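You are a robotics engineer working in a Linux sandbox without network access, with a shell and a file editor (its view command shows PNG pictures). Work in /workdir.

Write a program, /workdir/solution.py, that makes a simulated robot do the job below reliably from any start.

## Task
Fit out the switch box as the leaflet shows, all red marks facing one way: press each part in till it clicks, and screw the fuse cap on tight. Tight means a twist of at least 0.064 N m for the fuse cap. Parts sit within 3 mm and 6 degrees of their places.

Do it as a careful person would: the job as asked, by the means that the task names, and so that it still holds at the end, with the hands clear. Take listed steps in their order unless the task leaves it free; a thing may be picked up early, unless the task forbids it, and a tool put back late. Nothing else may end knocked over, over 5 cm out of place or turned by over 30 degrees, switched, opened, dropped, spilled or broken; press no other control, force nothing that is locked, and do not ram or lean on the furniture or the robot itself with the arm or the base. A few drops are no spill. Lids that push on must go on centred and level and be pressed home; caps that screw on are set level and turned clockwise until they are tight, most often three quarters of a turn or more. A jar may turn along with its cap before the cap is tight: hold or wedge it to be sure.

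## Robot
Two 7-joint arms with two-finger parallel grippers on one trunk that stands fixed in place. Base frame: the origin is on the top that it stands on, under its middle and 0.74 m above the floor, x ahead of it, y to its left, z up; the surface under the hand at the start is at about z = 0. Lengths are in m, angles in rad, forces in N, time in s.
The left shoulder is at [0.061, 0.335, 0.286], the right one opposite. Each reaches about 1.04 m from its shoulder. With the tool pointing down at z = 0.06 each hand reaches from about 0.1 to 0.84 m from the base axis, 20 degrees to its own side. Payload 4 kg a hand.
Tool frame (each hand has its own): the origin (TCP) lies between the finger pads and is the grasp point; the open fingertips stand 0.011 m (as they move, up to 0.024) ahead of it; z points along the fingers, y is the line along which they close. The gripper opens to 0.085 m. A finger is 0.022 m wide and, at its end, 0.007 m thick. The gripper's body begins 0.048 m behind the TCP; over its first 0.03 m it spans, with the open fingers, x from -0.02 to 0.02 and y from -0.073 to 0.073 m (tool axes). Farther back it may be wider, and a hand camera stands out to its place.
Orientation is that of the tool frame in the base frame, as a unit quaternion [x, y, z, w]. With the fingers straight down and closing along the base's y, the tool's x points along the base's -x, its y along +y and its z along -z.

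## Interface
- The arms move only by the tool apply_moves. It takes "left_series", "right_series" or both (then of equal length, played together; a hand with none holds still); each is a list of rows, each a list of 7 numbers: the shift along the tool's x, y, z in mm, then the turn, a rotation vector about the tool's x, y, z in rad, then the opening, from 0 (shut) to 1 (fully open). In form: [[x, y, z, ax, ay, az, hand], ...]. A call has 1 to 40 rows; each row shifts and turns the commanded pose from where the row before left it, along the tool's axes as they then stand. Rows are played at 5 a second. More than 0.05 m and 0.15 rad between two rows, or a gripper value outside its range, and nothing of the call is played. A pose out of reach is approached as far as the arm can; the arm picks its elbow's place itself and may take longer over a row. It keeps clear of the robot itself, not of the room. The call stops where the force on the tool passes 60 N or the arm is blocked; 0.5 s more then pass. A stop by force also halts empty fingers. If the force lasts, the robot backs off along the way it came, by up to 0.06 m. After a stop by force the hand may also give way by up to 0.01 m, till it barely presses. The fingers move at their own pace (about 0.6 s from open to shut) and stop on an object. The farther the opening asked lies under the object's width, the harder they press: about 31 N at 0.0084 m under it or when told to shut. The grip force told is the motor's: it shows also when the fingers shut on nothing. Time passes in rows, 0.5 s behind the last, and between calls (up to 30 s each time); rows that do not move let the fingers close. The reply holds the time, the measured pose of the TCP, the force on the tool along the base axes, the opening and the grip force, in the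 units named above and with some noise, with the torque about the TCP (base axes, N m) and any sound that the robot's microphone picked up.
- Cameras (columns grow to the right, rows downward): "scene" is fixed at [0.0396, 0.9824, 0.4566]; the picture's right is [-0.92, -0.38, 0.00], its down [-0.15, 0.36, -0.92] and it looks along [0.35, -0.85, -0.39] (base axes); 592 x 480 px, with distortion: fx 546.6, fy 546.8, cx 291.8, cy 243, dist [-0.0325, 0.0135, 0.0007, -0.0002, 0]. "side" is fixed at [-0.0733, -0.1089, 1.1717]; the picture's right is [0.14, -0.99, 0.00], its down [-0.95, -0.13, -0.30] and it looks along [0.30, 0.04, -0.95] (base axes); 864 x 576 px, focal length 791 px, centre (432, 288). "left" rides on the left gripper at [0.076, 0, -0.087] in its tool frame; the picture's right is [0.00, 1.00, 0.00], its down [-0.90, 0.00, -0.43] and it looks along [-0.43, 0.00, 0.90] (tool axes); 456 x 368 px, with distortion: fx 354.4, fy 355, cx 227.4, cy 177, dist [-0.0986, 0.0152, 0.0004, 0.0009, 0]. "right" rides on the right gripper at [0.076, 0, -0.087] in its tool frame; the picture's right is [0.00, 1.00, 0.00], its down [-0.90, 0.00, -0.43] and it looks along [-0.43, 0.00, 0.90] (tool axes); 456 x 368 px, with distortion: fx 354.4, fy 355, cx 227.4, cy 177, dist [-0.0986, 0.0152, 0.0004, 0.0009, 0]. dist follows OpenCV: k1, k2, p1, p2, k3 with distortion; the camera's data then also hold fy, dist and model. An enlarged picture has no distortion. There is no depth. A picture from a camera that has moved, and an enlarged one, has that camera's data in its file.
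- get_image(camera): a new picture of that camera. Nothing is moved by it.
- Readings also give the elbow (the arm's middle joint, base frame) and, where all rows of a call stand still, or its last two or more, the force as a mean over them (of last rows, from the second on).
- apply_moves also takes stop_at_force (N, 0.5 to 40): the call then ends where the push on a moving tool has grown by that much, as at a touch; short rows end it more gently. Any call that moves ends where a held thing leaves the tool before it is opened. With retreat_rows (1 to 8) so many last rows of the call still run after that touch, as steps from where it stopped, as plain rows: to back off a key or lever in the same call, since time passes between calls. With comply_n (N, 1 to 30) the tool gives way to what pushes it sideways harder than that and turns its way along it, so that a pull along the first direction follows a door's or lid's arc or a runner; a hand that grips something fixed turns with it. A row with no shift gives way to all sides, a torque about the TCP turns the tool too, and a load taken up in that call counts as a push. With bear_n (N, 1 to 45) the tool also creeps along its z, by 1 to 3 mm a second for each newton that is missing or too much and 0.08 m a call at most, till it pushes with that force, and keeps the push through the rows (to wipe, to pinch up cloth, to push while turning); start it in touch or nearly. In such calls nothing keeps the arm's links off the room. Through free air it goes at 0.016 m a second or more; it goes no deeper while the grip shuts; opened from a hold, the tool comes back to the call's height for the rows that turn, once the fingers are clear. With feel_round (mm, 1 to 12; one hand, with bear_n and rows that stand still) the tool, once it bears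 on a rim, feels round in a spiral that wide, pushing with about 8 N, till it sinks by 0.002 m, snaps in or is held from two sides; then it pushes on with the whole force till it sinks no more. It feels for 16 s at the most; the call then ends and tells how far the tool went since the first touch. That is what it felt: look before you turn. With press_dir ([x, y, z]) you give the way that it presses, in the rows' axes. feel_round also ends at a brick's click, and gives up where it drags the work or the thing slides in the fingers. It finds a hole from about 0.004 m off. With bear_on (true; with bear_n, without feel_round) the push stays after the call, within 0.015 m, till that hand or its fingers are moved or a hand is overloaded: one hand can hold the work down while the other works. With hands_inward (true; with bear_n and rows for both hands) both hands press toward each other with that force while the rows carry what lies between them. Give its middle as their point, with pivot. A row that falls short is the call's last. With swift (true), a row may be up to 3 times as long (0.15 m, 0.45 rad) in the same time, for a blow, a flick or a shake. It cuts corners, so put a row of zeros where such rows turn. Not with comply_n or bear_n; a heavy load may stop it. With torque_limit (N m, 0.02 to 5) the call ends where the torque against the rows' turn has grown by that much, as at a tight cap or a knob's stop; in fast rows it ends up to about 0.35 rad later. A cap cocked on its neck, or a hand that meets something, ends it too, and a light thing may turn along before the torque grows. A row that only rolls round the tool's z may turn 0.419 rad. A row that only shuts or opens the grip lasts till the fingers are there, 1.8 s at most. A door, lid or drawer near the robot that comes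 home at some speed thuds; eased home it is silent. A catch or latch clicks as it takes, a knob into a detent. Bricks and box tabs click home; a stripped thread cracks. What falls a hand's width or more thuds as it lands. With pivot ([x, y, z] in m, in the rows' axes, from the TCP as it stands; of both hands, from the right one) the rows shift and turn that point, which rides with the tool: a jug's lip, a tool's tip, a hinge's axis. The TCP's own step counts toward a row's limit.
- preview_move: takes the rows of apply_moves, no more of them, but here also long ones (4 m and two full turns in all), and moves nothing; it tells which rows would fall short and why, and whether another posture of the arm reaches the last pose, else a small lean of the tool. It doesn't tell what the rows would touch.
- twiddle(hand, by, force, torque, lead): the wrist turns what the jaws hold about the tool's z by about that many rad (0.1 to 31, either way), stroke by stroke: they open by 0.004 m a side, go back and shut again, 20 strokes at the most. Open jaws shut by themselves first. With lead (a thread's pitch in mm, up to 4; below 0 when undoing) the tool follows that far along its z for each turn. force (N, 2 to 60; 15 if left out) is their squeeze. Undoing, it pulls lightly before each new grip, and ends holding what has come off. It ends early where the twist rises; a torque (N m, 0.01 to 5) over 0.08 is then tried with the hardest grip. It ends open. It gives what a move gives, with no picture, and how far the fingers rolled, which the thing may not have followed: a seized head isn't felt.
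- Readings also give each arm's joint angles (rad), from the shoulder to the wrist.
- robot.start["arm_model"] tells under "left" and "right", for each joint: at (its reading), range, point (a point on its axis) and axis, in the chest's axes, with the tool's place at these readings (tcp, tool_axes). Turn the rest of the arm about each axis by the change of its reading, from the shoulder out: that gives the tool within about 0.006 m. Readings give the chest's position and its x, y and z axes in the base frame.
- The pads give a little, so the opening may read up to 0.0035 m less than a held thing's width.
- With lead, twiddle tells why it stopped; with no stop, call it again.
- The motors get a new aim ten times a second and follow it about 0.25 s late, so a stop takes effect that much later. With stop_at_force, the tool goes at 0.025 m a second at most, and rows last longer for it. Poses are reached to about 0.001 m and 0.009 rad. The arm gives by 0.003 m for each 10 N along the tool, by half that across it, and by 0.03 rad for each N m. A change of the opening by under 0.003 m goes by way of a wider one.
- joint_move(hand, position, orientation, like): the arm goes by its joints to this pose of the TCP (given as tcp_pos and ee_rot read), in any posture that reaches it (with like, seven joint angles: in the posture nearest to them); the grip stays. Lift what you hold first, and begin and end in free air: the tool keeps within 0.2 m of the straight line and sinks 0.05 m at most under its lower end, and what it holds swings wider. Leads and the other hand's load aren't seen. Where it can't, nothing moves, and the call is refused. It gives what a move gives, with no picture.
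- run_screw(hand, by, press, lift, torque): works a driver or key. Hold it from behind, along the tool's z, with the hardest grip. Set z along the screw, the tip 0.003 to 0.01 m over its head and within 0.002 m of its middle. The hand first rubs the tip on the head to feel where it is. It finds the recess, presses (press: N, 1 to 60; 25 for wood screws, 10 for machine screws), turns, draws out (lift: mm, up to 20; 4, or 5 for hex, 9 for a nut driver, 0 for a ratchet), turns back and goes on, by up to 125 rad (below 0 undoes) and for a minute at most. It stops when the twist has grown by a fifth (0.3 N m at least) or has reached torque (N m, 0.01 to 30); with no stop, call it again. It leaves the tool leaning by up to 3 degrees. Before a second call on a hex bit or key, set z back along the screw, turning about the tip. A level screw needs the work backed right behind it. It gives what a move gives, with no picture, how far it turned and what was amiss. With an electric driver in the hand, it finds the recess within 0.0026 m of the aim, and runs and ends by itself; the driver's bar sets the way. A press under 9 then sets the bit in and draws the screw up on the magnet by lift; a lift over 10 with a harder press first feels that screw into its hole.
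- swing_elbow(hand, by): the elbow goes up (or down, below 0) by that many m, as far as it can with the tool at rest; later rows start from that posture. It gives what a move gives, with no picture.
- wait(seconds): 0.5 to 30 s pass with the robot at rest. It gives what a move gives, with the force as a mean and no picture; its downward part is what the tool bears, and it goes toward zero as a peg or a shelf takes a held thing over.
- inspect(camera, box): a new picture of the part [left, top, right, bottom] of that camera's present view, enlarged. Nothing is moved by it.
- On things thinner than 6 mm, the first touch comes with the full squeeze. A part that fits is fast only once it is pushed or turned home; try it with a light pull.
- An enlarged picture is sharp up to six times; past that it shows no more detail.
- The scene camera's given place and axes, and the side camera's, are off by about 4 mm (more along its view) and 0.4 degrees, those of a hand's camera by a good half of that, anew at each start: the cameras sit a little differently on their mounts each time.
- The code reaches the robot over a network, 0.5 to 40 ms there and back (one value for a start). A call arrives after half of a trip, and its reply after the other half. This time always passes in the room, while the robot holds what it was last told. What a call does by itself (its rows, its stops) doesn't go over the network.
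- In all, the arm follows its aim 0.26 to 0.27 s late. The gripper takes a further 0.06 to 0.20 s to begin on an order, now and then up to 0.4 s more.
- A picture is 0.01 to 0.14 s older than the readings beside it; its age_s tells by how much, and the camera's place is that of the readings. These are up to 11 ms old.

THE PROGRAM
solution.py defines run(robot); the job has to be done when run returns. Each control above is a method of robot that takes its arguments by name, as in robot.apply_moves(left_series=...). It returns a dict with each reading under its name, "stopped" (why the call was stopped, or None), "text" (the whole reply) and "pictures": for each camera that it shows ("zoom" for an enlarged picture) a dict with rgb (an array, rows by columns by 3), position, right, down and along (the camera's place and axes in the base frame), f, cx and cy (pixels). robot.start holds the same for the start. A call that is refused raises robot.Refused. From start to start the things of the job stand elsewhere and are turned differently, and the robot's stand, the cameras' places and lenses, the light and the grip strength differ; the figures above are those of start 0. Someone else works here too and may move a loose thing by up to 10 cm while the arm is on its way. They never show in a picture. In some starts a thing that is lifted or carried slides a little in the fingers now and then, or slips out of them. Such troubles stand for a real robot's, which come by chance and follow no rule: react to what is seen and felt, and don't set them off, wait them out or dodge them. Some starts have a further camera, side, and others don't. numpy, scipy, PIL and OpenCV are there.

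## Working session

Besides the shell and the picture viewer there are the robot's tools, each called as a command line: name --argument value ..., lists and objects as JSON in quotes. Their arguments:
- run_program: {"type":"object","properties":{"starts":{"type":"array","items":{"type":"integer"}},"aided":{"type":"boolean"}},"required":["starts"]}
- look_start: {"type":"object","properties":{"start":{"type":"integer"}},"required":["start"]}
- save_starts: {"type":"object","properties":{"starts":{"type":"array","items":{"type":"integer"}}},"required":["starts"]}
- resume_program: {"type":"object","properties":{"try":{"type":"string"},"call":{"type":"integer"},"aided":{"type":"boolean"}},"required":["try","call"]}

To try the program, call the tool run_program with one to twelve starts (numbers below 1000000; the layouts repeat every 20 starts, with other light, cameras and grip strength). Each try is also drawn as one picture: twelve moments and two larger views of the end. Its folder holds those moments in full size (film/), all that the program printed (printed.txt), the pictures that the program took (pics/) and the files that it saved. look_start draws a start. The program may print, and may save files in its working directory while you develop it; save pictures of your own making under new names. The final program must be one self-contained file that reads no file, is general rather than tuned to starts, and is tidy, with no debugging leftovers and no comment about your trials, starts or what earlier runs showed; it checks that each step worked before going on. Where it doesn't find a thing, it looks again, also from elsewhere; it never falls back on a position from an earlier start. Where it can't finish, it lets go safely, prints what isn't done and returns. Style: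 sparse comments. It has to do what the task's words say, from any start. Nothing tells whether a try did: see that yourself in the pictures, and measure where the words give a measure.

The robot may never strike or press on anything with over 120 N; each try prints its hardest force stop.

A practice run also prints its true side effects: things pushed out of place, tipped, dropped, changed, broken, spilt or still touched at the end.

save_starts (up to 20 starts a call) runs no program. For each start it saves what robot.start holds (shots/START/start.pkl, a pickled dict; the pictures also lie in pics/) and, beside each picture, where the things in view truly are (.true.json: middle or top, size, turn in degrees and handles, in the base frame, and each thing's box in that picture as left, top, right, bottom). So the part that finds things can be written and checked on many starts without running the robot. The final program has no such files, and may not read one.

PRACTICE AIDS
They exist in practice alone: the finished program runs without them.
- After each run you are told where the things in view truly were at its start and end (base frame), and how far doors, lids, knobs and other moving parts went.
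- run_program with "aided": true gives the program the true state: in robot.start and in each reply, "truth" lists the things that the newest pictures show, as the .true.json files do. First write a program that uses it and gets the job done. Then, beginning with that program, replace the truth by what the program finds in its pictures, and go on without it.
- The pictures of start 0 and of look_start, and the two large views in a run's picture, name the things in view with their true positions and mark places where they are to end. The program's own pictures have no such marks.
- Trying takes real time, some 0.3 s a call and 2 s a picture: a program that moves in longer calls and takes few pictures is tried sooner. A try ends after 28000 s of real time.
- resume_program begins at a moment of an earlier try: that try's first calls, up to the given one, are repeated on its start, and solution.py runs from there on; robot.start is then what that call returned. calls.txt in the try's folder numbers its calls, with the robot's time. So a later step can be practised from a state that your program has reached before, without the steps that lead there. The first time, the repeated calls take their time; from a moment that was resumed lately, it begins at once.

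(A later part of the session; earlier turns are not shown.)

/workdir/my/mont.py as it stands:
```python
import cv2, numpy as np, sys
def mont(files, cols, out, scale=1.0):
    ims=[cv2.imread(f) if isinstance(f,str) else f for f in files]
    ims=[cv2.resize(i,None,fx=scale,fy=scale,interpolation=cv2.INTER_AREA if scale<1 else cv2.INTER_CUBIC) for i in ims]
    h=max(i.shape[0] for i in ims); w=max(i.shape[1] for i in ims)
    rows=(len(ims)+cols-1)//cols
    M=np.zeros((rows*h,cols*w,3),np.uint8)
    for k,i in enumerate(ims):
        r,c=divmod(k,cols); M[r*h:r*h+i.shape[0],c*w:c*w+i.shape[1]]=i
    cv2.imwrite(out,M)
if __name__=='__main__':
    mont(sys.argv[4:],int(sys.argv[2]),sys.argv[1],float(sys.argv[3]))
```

View /workdir/my/m1.png

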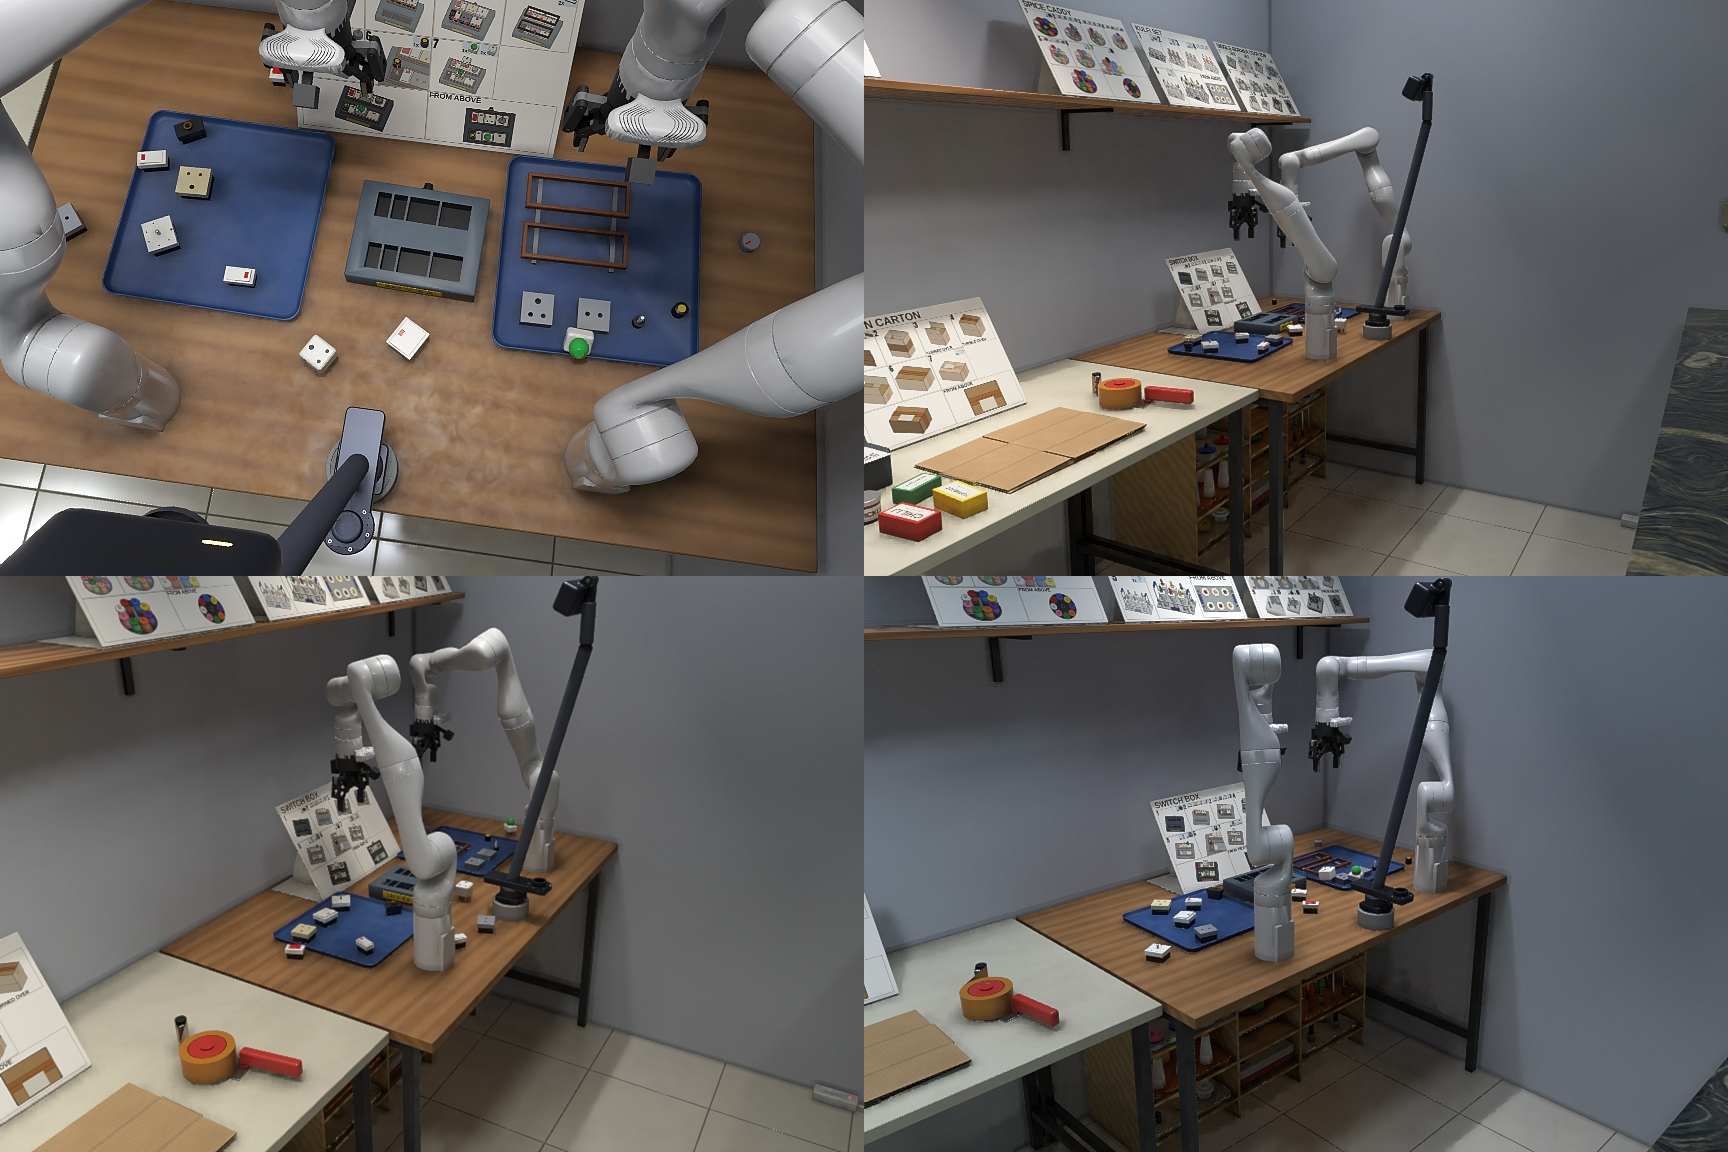

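View /workdir/my/m2.png

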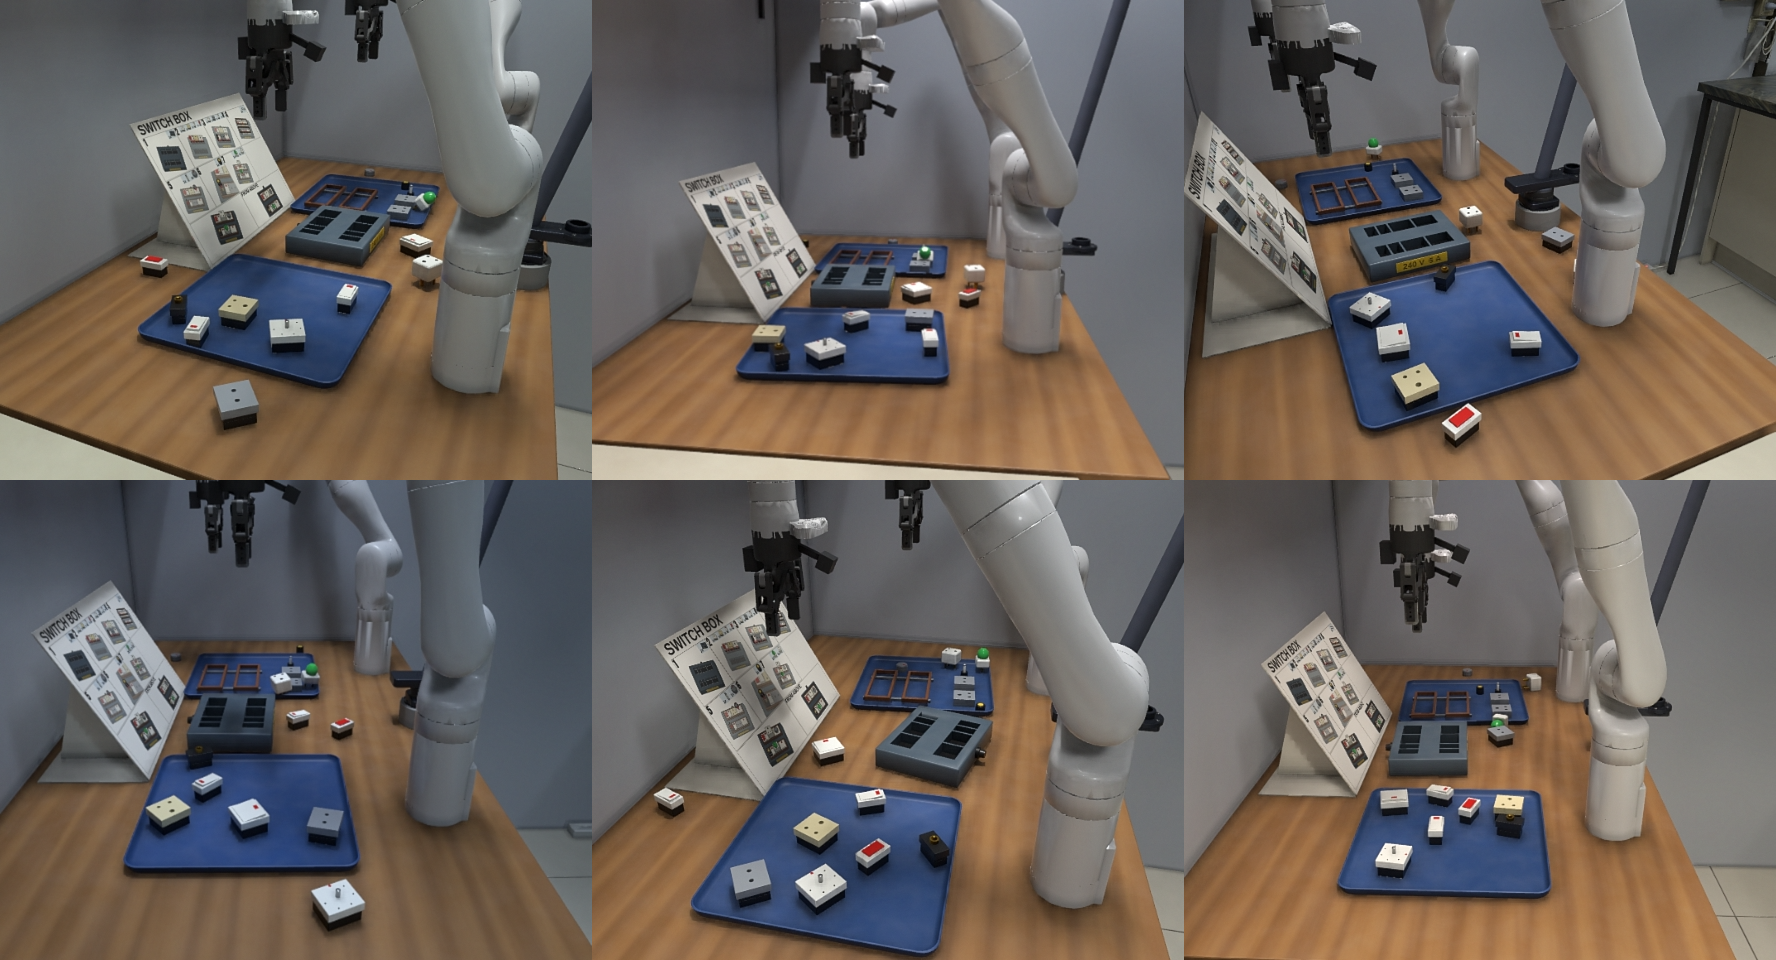

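```bash
cd /workdir; cat > my/truth.py <<'E'
import json,pickle
def truth(s):
    d=pickle.load(open(f'/workdir/shots/{s}/start.pkl','rb'))
    T={}
    for c in d['pictures']:
        for t in json.load(open(f'/workdir/shots/{s}/pics/000_{c}.true.json'))['things']:
            T[(t['name'],tuple(t['centre']))]=t
    return [T[k] for k in sorted(T)]
E
python3 - <<'E'
import sys; sys.path.insert(0,'my')
from truth import *
import numpy as np, matplotlib
E
python3 - <<'E'
import sys; sys.path.insert(0,'my')
from truth import *
names=set()
for s in range(20):
    T=truth(s)
    names|={t['name'] for t in T}
    out=[]
    for n in ['switch box','plug-in night lamp','three-pin adaptor','cartridge fuse','fuse cap','regulator knob','switch box leaflet']:
        for t in T:
            if t['name']==n: out.append(f"{n.split()[-1]} {t['centre'][0]:.2f},{t['centre'][1]:.2f},{t['centre'][2]:.3f} y{t['yaw']:.0f} t{t['tilt']}")
    print(s,len(T),' | '.join(out))
    print('     tilted others:',[(t['name'],t['tilt']) for t in T if t['tilt'] and t['name'] not in ('plug-in night lamp','three-pin adaptor')])
print(names)
E
```

```text
0 16 box 0.36,-0.03,0.021 y-92 t0 | lamp 0.22,-0.29,0.026 y-93 t47 | adaptor 0.15,0.09,0.024 y-30 t0 | fuse 0.27,-0.38,0.020 y-89 t0 | cap 0.30,-0.44,0.014 y-72 t0 | knob 0.42,-0.54,0.009 y38 t0
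     tilted others: []
1 16 box 0.41,0.08,0.021 y-88 t0 | lamp 0.27,-0.17,0.029 y-180 t38 | adaptor 0.15,-0.01,0.024 y14 t0 | cap 0.62,-0.37,0.010 y44 t0 | knob 0.37,-0.42,0.009 y-173 t0
     tilted others: []
2 16 box 0.30,0.02,0.021 y-177 t0 | lamp 0.25,-0.54,0.031 y-38 t0 | adaptor 0.15,-0.02,0.024 y-179 t0 | cap 0.29,-0.45,0.014 y175 t0 | knob 0.52,-0.43,0.009 y84 t0 | leaflet 0.58,-0.00,0.133 y-90 t0
     tilted others: []
3 16 box 0.41,0.04,0.021 y-91 t0 | lamp 0.23,-0.19,0.035 y14 t12 | adaptor 0.30,-0.14,0.029 y17 t9 | fuse 0.28,-0.34,0.020 y-90 t0 | cap 0.25,-0.47,0.010 y0 t0 | knob 0.60,-0.41,0.009 y50 t0
     tilted others: []
4 16 box 0.27,0.03,0.021 y76 t0 | lamp 0.22,-0.40,0.035 y99 t0 | adaptor 0.30,-0.40,0.028 y74 t0 | fuse 0.26,-0.35,0.020 y-85 t0 | cap 0.20,-0.16,0.014 y88 t0 | knob 0.42,-0.36,0.013 y71 t0
     tilted others: []
5 16 box 0.42,0.06,0.021 y-86 t0 | lamp 0.26,-0.08,0.020 y-112 t90 | adaptor 0.17,-0.38,0.021 y-70 t90 | fuse 0.27,-0.33,0.020 y-86 t0 | cap 0.31,-0.34,0.014 y55 t0 | knob 0.36,-0.51,0.009 y-1 t0
     tilted others: []
6 16 box 0.30,-0.07,0.021 y-42 t0 | lamp 0.47,-0.51,0.035 y-146 t0 | adaptor 0.17,-0.45,0.024 y-65 t0 | fuse 0.28,-0.43,0.020 y-90 t0 | cap 0.23,-0.36,0.014 y-102 t0 | knob 0.60,-0.33,0.009 y-147 t0
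     tilted others: []
7 16 box 0.37,0.13,0.021 y14 t0 | lamp 0.16,-0.13,0.031 y23 t0 | adaptor 0.11,0.07,0.024 y43 t0 | cap 0.57,-0.22,0.010 y-144 t0 | knob 0.16,-0.23,0.009 y3 t0
     tilted others: []
8 16 box 0.33,-0.08,0.021 y-87 t0 | lamp 0.48,-0.17,0.031 y138 t0 | adaptor 0.15,-0.01,0.024 y120 t0 | fuse 0.28,-0.43,0.020 y-90 t0 | cap 0.24,-0.24,0.014 y119 t0 | knob 0.10,-0.22,0.009 y54 t0
     tilted others: []
9 16 box 0.27,0.06,0.021 y-84 t0 | lamp 0.30,-0.39,0.035 y85 t0 | adaptor 0.57,-0.32,0.024 y156 t0 | fuse 0.28,-0.34,0.020 y-90 t0 | cap 0.41,-0.08,0.010 y-96 t0 | knob 0.45,-0.47,0.009 y-141 t0
     tilted others: []
10 16 box 0.25,0.00,0.021 y-179 t0 | lamp 0.45,-0.03,0.031 y60 t0 | adaptor 0.32,-0.33,0.028 y-168 t0 | fuse 0.28,-0.34,0.020 y-90 t0 | cap 0.53,-0.47,0.010 y-127 t0 | knob 0.48,-0.09,0.009 y28 t0
     tilted others: []
11 16 box 0.40,-0.08,0.021 y-92 t0 | lamp 0.23,-0.09,0.031 y115 t0 | adaptor 0.47,-0.50,0.028 y-89 t0 | cap 0.29,-0.51,0.014 y-59 t0 | knob 0.57,-0.55,0.009 y49 t0
     tilted others: []
12 16 box 0.41,0.06,0.021 y-95 t0 | lamp 0.23,0.05,0.031 y-92 t0 | adaptor 0.09,-0.23,0.024 y-94 t0 | fuse 0.28,-0.34,0.020 y-90 t0 | cap 0.32,-0.23,0.014 y170 t0 | knob 0.28,-0.46,0.009 y-34 t0
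     tilted others: []
13 16 box 0.33,0.04,0.021 y25 t0 | lamp 0.49,-0.10,0.031 y175 t0 | adaptor 0.21,-0.39,0.026 y98 t10 | fuse 0.28,-0.34,0.020 y-90 t0 | cap 0.28,-0.47,0.010 y33 t0 | knob 0.58,-0.24,0.009 y-115 t0
     tilted others: []
14 16 box 0.40,0.05,0.021 y-91 t0 | lamp 0.23,-0.09,0.031 y155 t0 | adaptor 0.17,-0.19,0.024 y14 t0 | fuse 0.26,-0.32,0.020 y-88 t0 | cap 0.21,-0.35,0.014 y-94 t0 | knob 0.53,-0.47,0.009 y-154 t0
     tilted others: []
15 16 box 0.35,-0.06,0.021 y4 t0 | lamp 0.18,0.02,0.031 y-68 t0 | adaptor 0.17,-0.23,0.024 y-57 t0 | fuse 0.26,-0.40,0.020 y-90 t0 | cap 0.55,-0.29,0.010 y-92 t0 | knob 0.30,-0.44,0.013 y-65 t0
     tilted others: [('narrow switch module', 84)]
16 16 box 0.37,0.04,0.021 y150 t0 | lamp 0.48,-0.51,0.031 y-155 t0 | adaptor 0.48,-0.37,0.028 y-131 t0 | cap 0.31,-0.26,0.014 y1 t0 | knob 0.59,-0.47,0.009 y117 t0
     tilted others: []
17 16 box 0.41,0.02,0.021 y-86 t0 | lamp 0.35,-0.44,0.021 y-56 t90 | adaptor 0.25,-0.08,0.024 y-23 t0 | fuse 0.26,-0.39,0.020 y-88 t0 | cap 0.41,-0.44,0.014 y-70 t0 | knob 0.25,-0.43,0.013 y-93 t0
     tilted others: []
18 16 box 0.24,-0.25,0.021 y5 t0 | lamp 0.33,-0.75,0.031 y-172 t0 | adaptor 0.26,-0.50,0.030 y157 t11 | cap 0.20,-0.63,0.014 y-34 t0 | knob 0.28,-0.57,0.013 y167 t0
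     tilted others: [('narrow switch module', 84)]
19 16 box 0.41,0.03,0.021 y-95 t0 | lamp 0.18,-0.07,0.031 y135 t0 | adaptor 0.26,0.01,0.024 y-41 t0 | fuse 0.28,-0.34,0.020 y-90 t0 | cap 0.26,-0.41,0.014 y124 t0 | knob 0.14,-0.24,0.009 y36 t0
     tilted others: []
{'wide switch module', 'fan regulator module', 'three-pin socket module', 'fuse holder module', 'switch box', 'trim frame', 'fuse cap', 'switch box leaflet', 'pilot lamp module', 'narrow switch module', 'plug-in night lamp', 'regulator knob', 'blue parts tray', 'cartridge fuse', 'three-pin adaptor', 'two-pin socket module'}Traceback (most recent call last):
  File "<stdin>", line 3, in <module>
ModuleNotFoundError: No module named 'matplotlib'
```

```bash
cd /workdir; cat > solution.py <<'E'
import numpy as np, cv2, pickle
from scipy.spatial.transform import Rotation as Rot

def go(robot, r, hand, p, R, opening=1.0):
    p0=np.array(r[hand+'_tcp_pos']); R0=Rot.from_quat(r[hand+'_ee_rot'])
    rv=(R0.inv()*R).as_rotvec()
    n=int(max(np.linalg.norm(p-p0)/0.04, np.linalg.norm(rv)/0.13))+1
    rows=[]; Rc=R0
    for i in range(n):
        rows.append(list(Rc.inv().apply((p-p0)/n)*1000)+list(rv/n)+[opening])
        Rc=Rc*Rot.from_rotvec(rv/n)
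    return robot.apply_moves(**{hand+'_series':rows})

def run(robot):
    r=robot.start
    D=Rot.from_quat([0,1,0,0])
    r=go(robot,r,'left',np.array([0.40,0.02,0.27]),Rot.from_rotvec([0,-0.35,0])*D)
    print(r['text']); print(r.keys(), r['pictures'].keys())
    g=robot.get_image(camera='left'); print(g['text'])
    k=0
    for y in (0,90,180):
        for x in (0,110,220,300):
            z=robot.inspect(camera='left',box=[x,y,x+152,y+122])
            p=z['pictures']['zoom']
            if k==0: print(z['text'],{a:(b if a!='rgb' else b.shape) for a,b in p.items()})
            k+=1
    for box in ([100,100,176,161],[100,100,200,120],[100,100,130,130],[0,0,456,368]):
        z=robot.inspect(camera='left',box=box); p=z['pictures']['zoom']
        print(z['t'] if 't' in z else None, box,{a:(b if a!='rgb' else b.shape) for a,b in p.items()})
    z=robot.inspect(camera='scene',box=[120,80,310,280]); p=z['pictures']['zoom']
    print({a:(b if a!='rgb' else b.shape) for a,b in p.items()})
E
```

```text
(no output)
```

run_program --starts '[0]'

```text
start 0: the program ran to its end; ended at 1 s after 19 calls; force stops 0; side effects: none; picture: runs/002_start0/film.png
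truly, at the start (base frame, m): cartridge fuse middle [0.272, -0.378, 0.02], turned -89.0 degrees; switch box middle [0.361, -0.03, 0.021], turned -92.0 degrees; pilot lamp module middle [0.623, 0.242, 0.017], turned 92.0 degrees; narrow switch module middle [0.43, 0.408, 0.021], turned 12.0 degrees; three-pin socket module middle [0.401, 0.334, 0.019], turned 92.0 degrees; fan regulator module middle [0.306, 0.366, 0.025], turned -153.0 degrees; fuse holder module middle [0.491, 0.362, 0.022], turned -151.0 degrees; narrow switch module middle [0.257, 0.23, 0.021], turned -179.0 degrees; two-pin socket module middle [0.307, 0.522, 0.015], turned -49.0 degrees; wide switch module middle [0.196, -0.036, 0.017], turned -30.0 degrees; trim frame middle [0.38, -0.271, 0.016], turned -89.0 degrees; trim frame middle [0.465, -0.27, 0.016], turned -89.0 degrees; regulator knob middle [0.425, -0.544, 0.009], turned 38.0 degrees; fuse cap middle [0.298, -0.439, 0.014], turned -72.0 degrees; three-pin adaptor middle [0.153, 0.09, 0.024], turned -30.0 degrees; plug-in night lamp middle [0.224, -0.288, 0.026], turned -93.0 degrees
truly, at the end (base frame, m): cartridge fuse middle [0.272, -0.378, 0.02], turned -89.0 degrees; switch box middle [0.361, -0.03, 0.021], turned -92.0 degrees; pilot lamp module middle [0.623, 0.242, 0.017], turned 92.0 degrees; narrow switch module middle [0.43, 0.408, 0.021], turned 12.0 degrees; three-pin socket module middle [0.401, 0.334, 0.019], turned 92.0 degrees; fan regulator module middle [0.306, 0.366, 0.025], turned -153.0 degrees; fuse holder module middle [0.491, 0.362, 0.022], turned -151.0 degrees; narrow switch module middle [0.257, 0.23, 0.021], turned -179.0 degrees; two-pin socket module middle [0.307, 0.522, 0.015], turned -49.0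 degrees; wide switch module middle [0.196, -0.036, 0.017], turned -30.0 degrees; trim frame middle [0.38, -0.271, 0.016], turned -89.0 degrees; trim frame middle [0.465, -0.27, 0.016], turned -89.0 degrees; regulator knob middle [0.425, -0.544, 0.009], turned 38.0 degrees; fuse cap middle [0.298, -0.439, 0.014], turned -72.0 degrees; three-pin adaptor middle [0.153, 0.09, 0.024], turned -30.0 degrees; plug-in night lamp middle [0.224, -0.288, 0.026], turned -93.0 degrees
-0.3]
right_ft_torque: [0.01, -0.04, 0.02]
right_finger_gap: 0.0851
right_grasp_force: 0.0
right_joint angles: [2.072, -0.513, 1.274, 1.702, 0.489, 1.599, 2.318]
right_elbow: [0.1653, -0.5014, 0.6576]
left joints allow a turn about the tool's z of: [1.222, -6.283]
chest position: [-0.0, 0.0, 0.2859]
chest axes: [[1.0, 0.0, 0.0], [0.0, 1.0, 0.0], [0.0, 0.0, 1.0]]
dict_keys(['stopped', 'text', 't', 'left_tcp_pos', 'left_ee_rot', 'left_contact_force', 'left_ft_torque', 'left_finger_gap', 'left_grasp_force', 'left_joint angles', 'left_elbow', 'right_tcp_pos', 'right_ee_rot', 'right_contact_force', 'right_ft_torque', 'right_finger_gap', 'right_grasp_force', 'right_joint angles', 'right_elbow', "left joints allow a turn about the tool's z of", 'chest position', 'chest axes', 'pictures']) dict_keys([])
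taken
2.71 times; it has an f, cx and cy of its own {'position': array([0.2986, 0.0189, 0.3281]), 'right': array([-0.0016,  1.    ,  0.0032]), 'down': array([ 0.7015, -0.0011,  0.7127]), 'along': array([ 0.7127,  0.0034, -0.7015]), 'f': 960.2, 'cx': 661.7, 'cy': 518.1, 'age_s': 0.024, 'rgb': (373, 456, 3)}
None [100, 100, 176, 161] {'position': array([0.2987, 0.0191, 0.3281]), 'right': array([-0.0011,  1.    ,  0.0025]), 'down': array([ 0.7014, -0.0011,  0.7128]), 'along': array([ 0.7128,  0.0026, -0.7014]), 'f': 2062.8, 'cx': 755.8, 'cy': 460.7, 'age_s': 0.037, 'rgb': (373, 456, 3)}
None [100, 100, 200, 120] {'position': array([0.2987, 0.0191, 0.3281]), 'right': array([-0.0011,  1.    ,  0.0025]), 'down': array([ 0.7014, -0.0011,  0.7128]), 'along': array([ 0.7128,  0.0026, -0.7014]), 'f': 1579.4, 'cx': 578.6, 'cy': 488.0, 'age_s': 0.014, 'rgb': (373, 456, 3)}
None [100, 100, 130, 130] {'position': array([0.2987, 0.0191, 0.3281]), 'right': array([-0.0011,  1.    ,  0.0025]), 'down': array([ 0.7014, -0.0011,  0.7127]), 'along': array([ 0.7127,  0.0025, -0.7014]), 'f': 4271.0, 'cx': 1603.4, 'cy': 944.0, 'age_s': 0.034, 'rgb': (373, 456, 3)}
None [0, 0, 456, 368] {'position': array([0.2987, 0.0191, 0.3281]), 'right': array([-0.0011,  1.    ,  0.0024]), 'down': array([ 0.7015, -0.001 ,  0.7127]), 'along': array([ 0.7127,  0.0025, -0.7015]), 'f': 329.7, 'cx': 227.9, 'cy': 180.7, 'age_s': 0.021, 'rgb': (373, 456, 3)}
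{'position': array([0.0396, 0.9824, 0.4566]), 'right': array([-0.9248, -0.3805,  0.    ]), 'down': array([-0.148 ,  0.3598, -0.9212]), 'along': array([ 0.3505, -0.8519, -0.3891]), 'f': 1312.1, 'cx': 481.4, 'cy': 393.6, 'age_s': 0.024, 'rgb': (483, 592, 3)}
```

```bash
cd /workdir; ls runs/002_start0 runs/002_start0/pics; cat runs/002_start0/calls.txt | head -5; python3 my/mont.py my/m1.png 4 1 $(ls runs/002_start0/pics/*zoom.png | head -12); python3 -c "
import cv2
i=cv2.imread('my/m1.png'); cv2.imwrite('my/m1.png',i[::-1,::-1])"
```

```text
runs/002_start0:
calls.txt
film
film.png
pics
printed.txt
solution.py

runs/002_start0/pics:
000_left.json
000_left.png
000_right.json
000_right.png
000_scene.json
000_scene.png
000_side.json
000_side.png
002_left.json
002_left.png
003_zoom.json
003_zoom.png
004_zoom.json
004_zoom.png
005_zoom.json
005_zoom.png
006_zoom.json
006_zoom.png
007_zoom.json
007_zoom.png
008_zoom.json
008_zoom.png
009_zoom.json
009_zoom.png
010_zoom.json
010_zoom.png
011_zoom.json
011_zoom.png
012_zoom.json
012_zoom.png
013_zoom.json
013_zoom.png
014_zoom.json
014_zoom.png
015_zoom.json
015_zoom.png
016_zoom.json
016_zoom.png
017_zoom.json
017_zoom.png
018_zoom.json
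018_zoom.png
019_zoom.json
019_zoom.png
1 1.2 s apply_moves
2 1.2 s get_image
3 1.2 s inspect
4 1.2 s inspect
5 1.2 s inspect
```

View /workdir/my/m1.png

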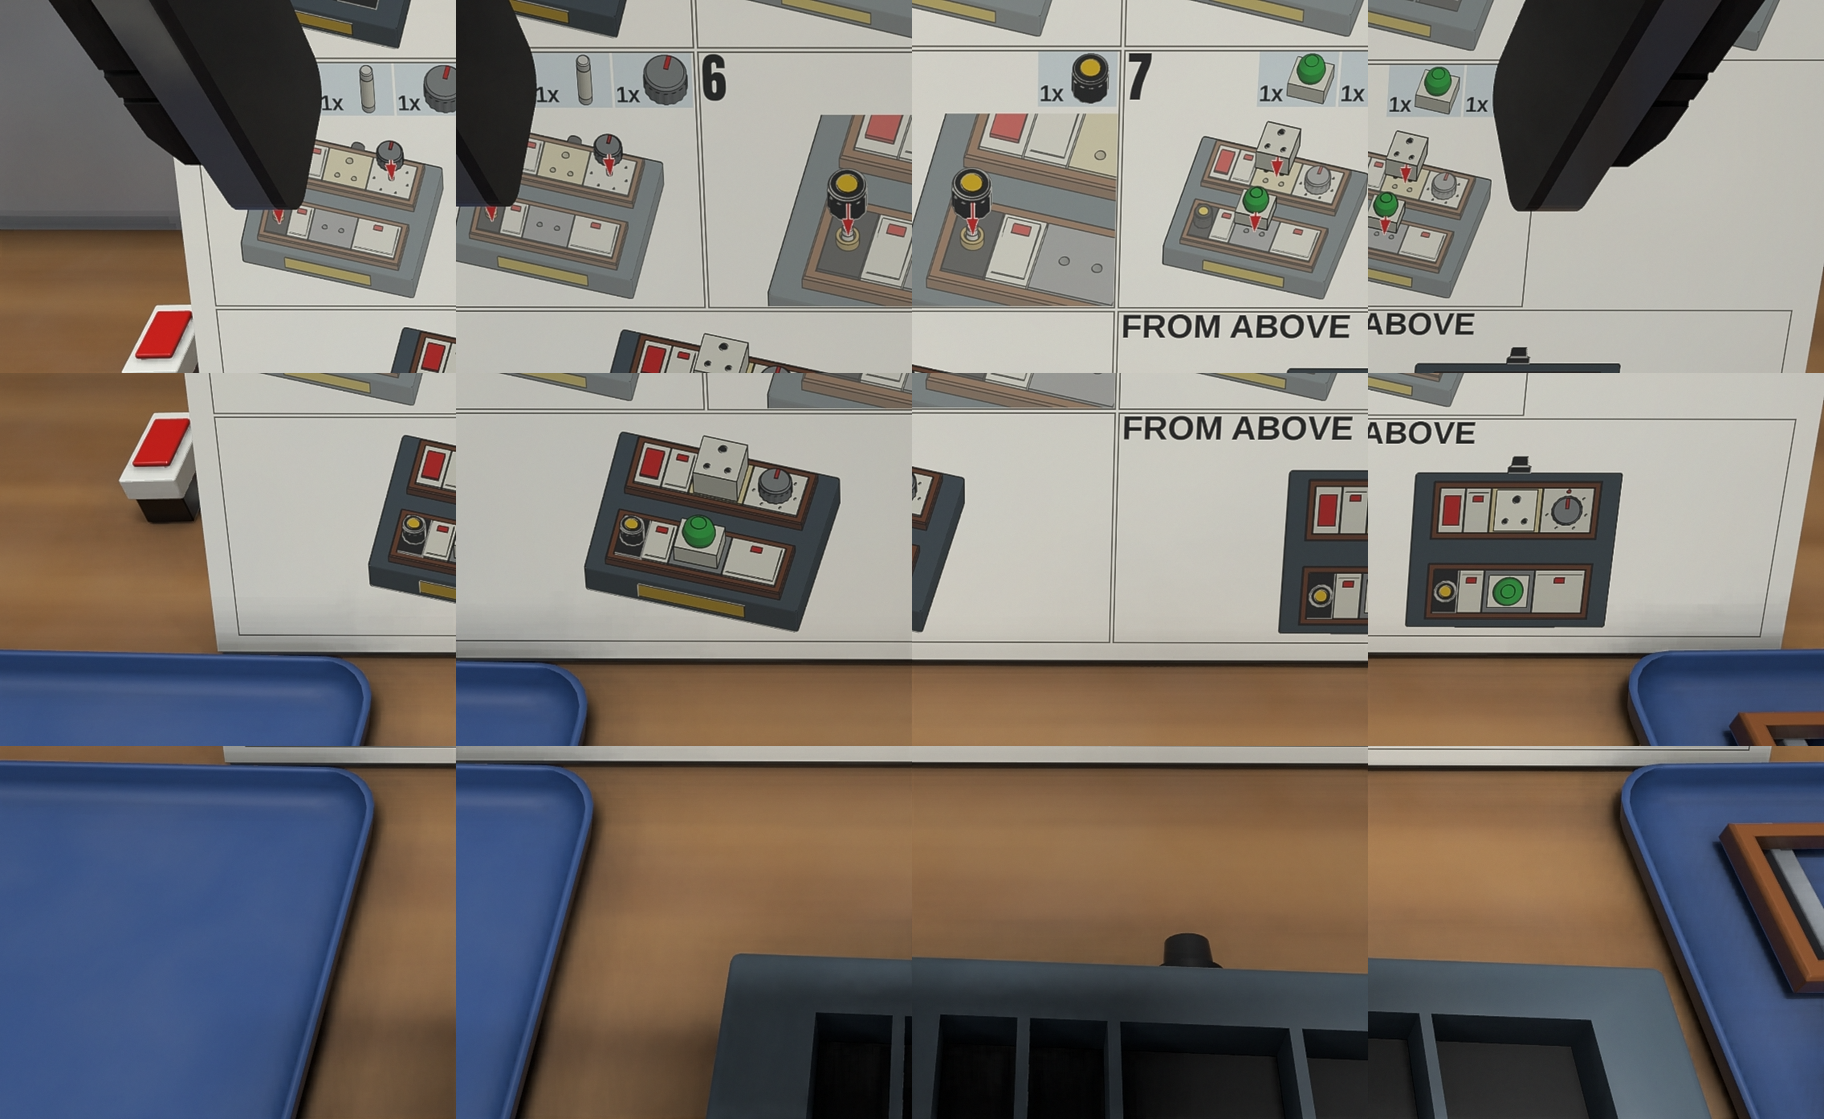

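```bash
cd /workdir; python3 - <<'E'
s=open('solution.py').read()
s=s[:s.index('def run')]+'''def run(robot):
    r=robot.start
    D=Rot.from_quat([0,1,0,0])
    T=[t for t in r['truth'] if t['name']=='switch box'][0] if isinstance(r['truth'],list) else None
    print(type(r['truth']), str(r['truth'])[:300])
    y=T['centre'][1]
    r=go(robot,r,'right',np.array([0.35,-0.4,0.35]),D)
    r=go(robot,r,'left',np.array([0.36,y+0.02,0.40]),Rot.from_rotvec([0,-0.75,0])*D)
    g=robot.get_image(camera='left')
    print(str(g.get('truth'))[:300])
    for y in (0,80,160):
        for x in (70,175,280):
            z=robot.inspect(camera='left',box=[x,y,x+110,y+88])
'''
open('solution.py','w').write(s)
E
```

```text
(no output)
```

run_program --starts '[0]' --aided true

```text
start 0: the program ran to its end; ended at 3 s after 12 calls; force stops 0; side effects: none; picture: runs/003_start0/film.png
truly, at the start (base frame, m): cartridge fuse middle [0.272, -0.378, 0.02], turned -89.0 degrees; switch box middle [0.361, -0.03, 0.021], turned -92.0 degrees; pilot lamp module middle [0.623, 0.242, 0.017], turned 92.0 degrees; narrow switch module middle [0.43, 0.408, 0.021], turned 12.0 degrees; three-pin socket module middle [0.401, 0.334, 0.019], turned 92.0 degrees; fan regulator module middle [0.306, 0.366, 0.025], turned -153.0 degrees; fuse holder module middle [0.491, 0.362, 0.022], turned -151.0 degrees; narrow switch module middle [0.257, 0.23, 0.021], turned -179.0 degrees; two-pin socket module middle [0.307, 0.522, 0.015], turned -49.0 degrees; wide switch module middle [0.196, -0.036, 0.017], turned -30.0 degrees; trim frame middle [0.38, -0.271, 0.016], turned -89.0 degrees; trim frame middle [0.465, -0.27, 0.016], turned -89.0 degrees; regulator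 knob middle [0.425, -0.544, 0.009], turned 38.0 degrees; fuse cap middle [0.298, -0.439, 0.014], turned -72.0 degrees; three-pin adaptor middle [0.153, 0.09, 0.024], turned -30.0 degrees; plug-in night lamp middle [0.224, -0.288, 0.026], turned -93.0 degrees
truly, at the end (base frame, m): cartridge fuse middle [0.272, -0.378, 0.02], turned -89.0 degrees; switch box middle [0.361, -0.03, 0.021], turned -92.0 degrees; pilot lamp module middle [0.623, 0.242, 0.017], turned 92.0 degrees; narrow switch module middle [0.43, 0.408, 0.021], turned 12.0 degrees; three-pin socket module middle [0.401, 0.334, 0.019], turned 92.0 degrees; fan regulator module middle [0.306, 0.366, 0.025], turned -153.0 degrees; fuse holder module middle [0.491, 0.362, 0.022], turned -151.0 degrees; narrow switch module middle [0.257, 0.23, 0.021], turned -179.0 degrees; two-pin socket module middle [0.307, 0.522, 0.015], turned -49.0 degrees; wide switch module middle [0.196, -0.036, 0.017], turned -30.0 degrees; trim frame middle [0.38, -0.271, 0.016], turned -89.0 degrees; trim frame middle [0.465, -0.27, 0.016], turned -89.0 degrees; regulator knob middle [0.425, -0.544, 0.009], turned 38.0 degrees; fuse cap middle [0.298, -0.439, 0.014], turned -72.0 degrees; three-pin adaptor middle [0.153, 0.09, 0.024], turned -30.0 degrees; plug-in night lamp middle [0.224, -0.288, 0.026], turned -93.0 degrees
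<class 'list'> [{'name': 'cartridge fuse', 'centre': [0.272, -0.378, 0.02], 'size': [0.006, 0.006, 0.032], 'yaw': -89.0, 'tilt': 0, 'foot_top_z': [0.004, 0.036]}, {'name': 'switch box', 'centre': [0.361, -0.03, 0.021], 'size': [0.2, 0.176, 0.042], 'yaw': -92.0, 'tilt': 0, 'foot_top_z': [0.0, 0.042]}, {'name': 'pil
[{'name': 'cartridge fuse', 'centre': [0.272, -0.378, 0.02], 'size': [0.006, 0.006, 0.032], 'yaw': -89.0, 'tilt': 0, 'foot_top_z': [0.004, 0.036]}, {'name': 'switch box', 'centre': [0.361, -0.03, 0.021], 'size': [0.2, 0.176, 0.042], 'yaw': -92.0, 'tilt': 0, 'foot_top_z': [0.0, 0.042]}, {'name': 'pil
```

```bash
cd /workdir; python3 my/mont.py my/m1.png 3 1 $(ls runs/003_start0/pics/*zoom.png | head -12); python3 -c "
import cv2
i=cv2.imread('my/m1.png'); cv2.imwrite('my/m1.png',i[::-1,::-1])"
```

```text
(no output)
```

View /workdir/my/m1.png

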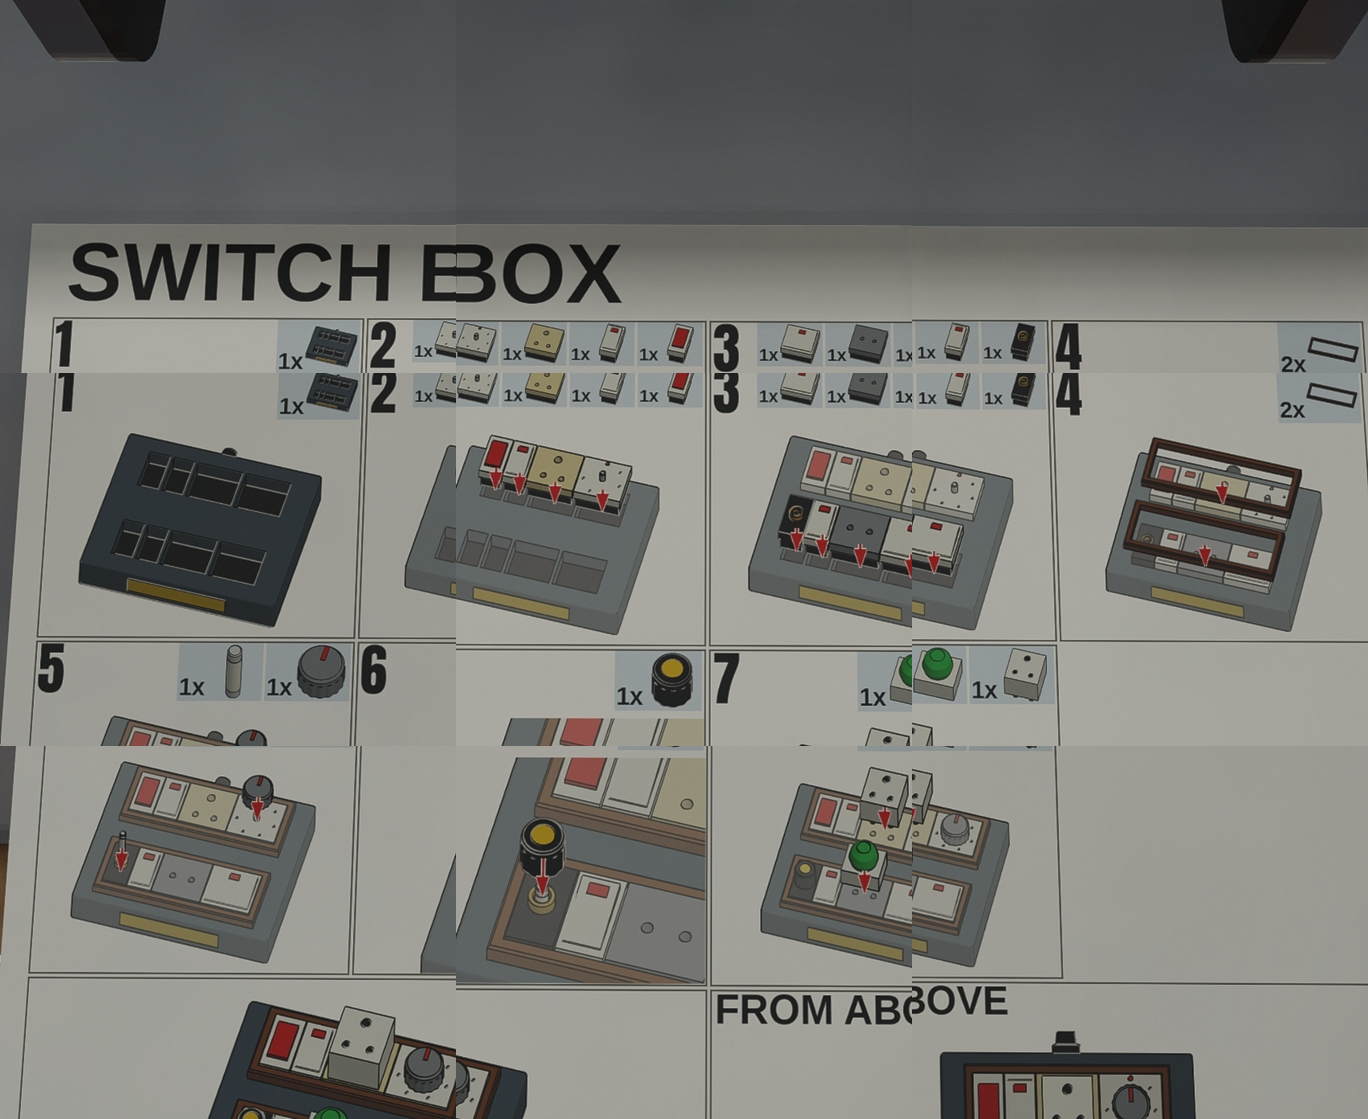

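```bash
cd /workdir; python3 my/mont.py my/m1.png 5 0.8 shots/{0..19}/pics/000_left.png
```

```text
(no output)
```

View /workdir/my/m1.png

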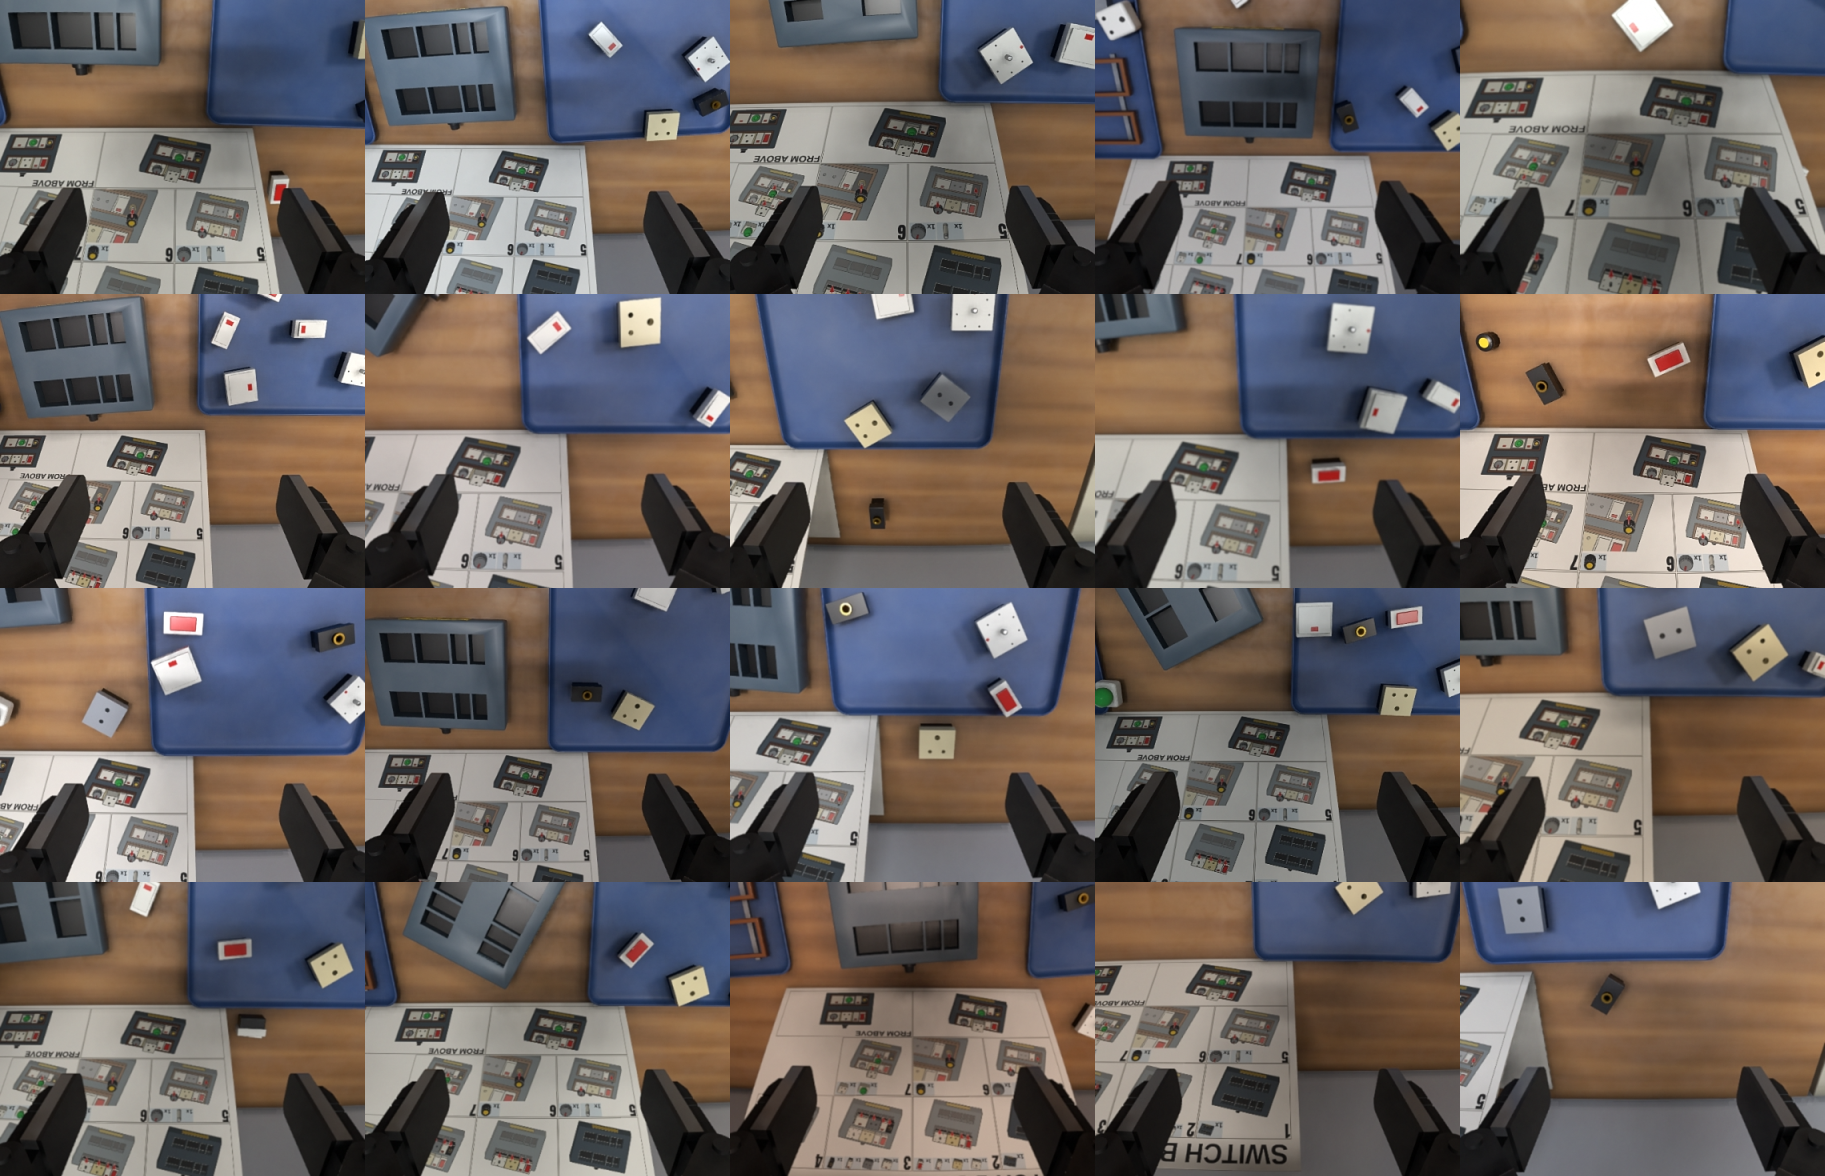

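```bash
cd /workdir; cat > my/maps.py <<'E'
import sys; sys.path.insert(0,'my')
from truth import *
from mont import mont
import numpy as np, cv2
ab={'wide switch module':'WS','fan regulator module':'FR','three-pin socket module':'S3','fuse holder module':'FH','switch box':'','trim frame':'','fuse cap':'cap','switch box leaflet':'L','pilot lamp module':'PL','narrow switch module':'NS','plug-in night lamp':'lamp','regulator knob':'kn','blue parts tray':'','cartridge fuse':'f','three-pin adaptor':'ad','two-pin socket module':'S2'}
ims=[]
S=300
def P(x,y): return (int((0.68-y)*S),int((0.75-x)*S))
for s in range(20):
    im=np.full((int(0.83*S),int(1.55*S),3),255,np.uint8)
    for y in (0.33,-0.33,0): cv2.circle(im,P(0.06 if y else 0,y),int(0.046*S),(150,150,150),-1)
    for t in truth(s):
        c=np.array(t['centre'][:2]); a=np.radians(t['yaw']); R=np.array([[np.cos(a),-np.sin(a)],[np.sin(a),np.cos(a)]])
        q=np.array([P(*(c+R@(np.array(k)*t['size'][:2])/2)) for k in [(1,1),(1,-1),(-1,-1),(-1,1)]])
        cv2.polylines(im,[q],True,(0,0,255) if t['tilt'] else (0,0,0),1,cv2.LINE_AA)
        cv2.line(im,P(*c),P(*(c+R@[0,t['size'][1]/2])),(255,0,0),1)
        cv2.putText(im,ab[t['name']],(P(*c)[0]+7,P(*c)[1]-5),0,0.35,(0,120,0),1)
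    cv2.putText(im,str(s),(3,15),0,0.5,(0,0,0),2); cv2.rectangle(im,(0,0),im.shape[1::-1],(0,0,0),1)
    ims.append(im)
mont(ims,4,'my/m1.png')
E
python3 my/maps.py
```

```text
(no output)
```

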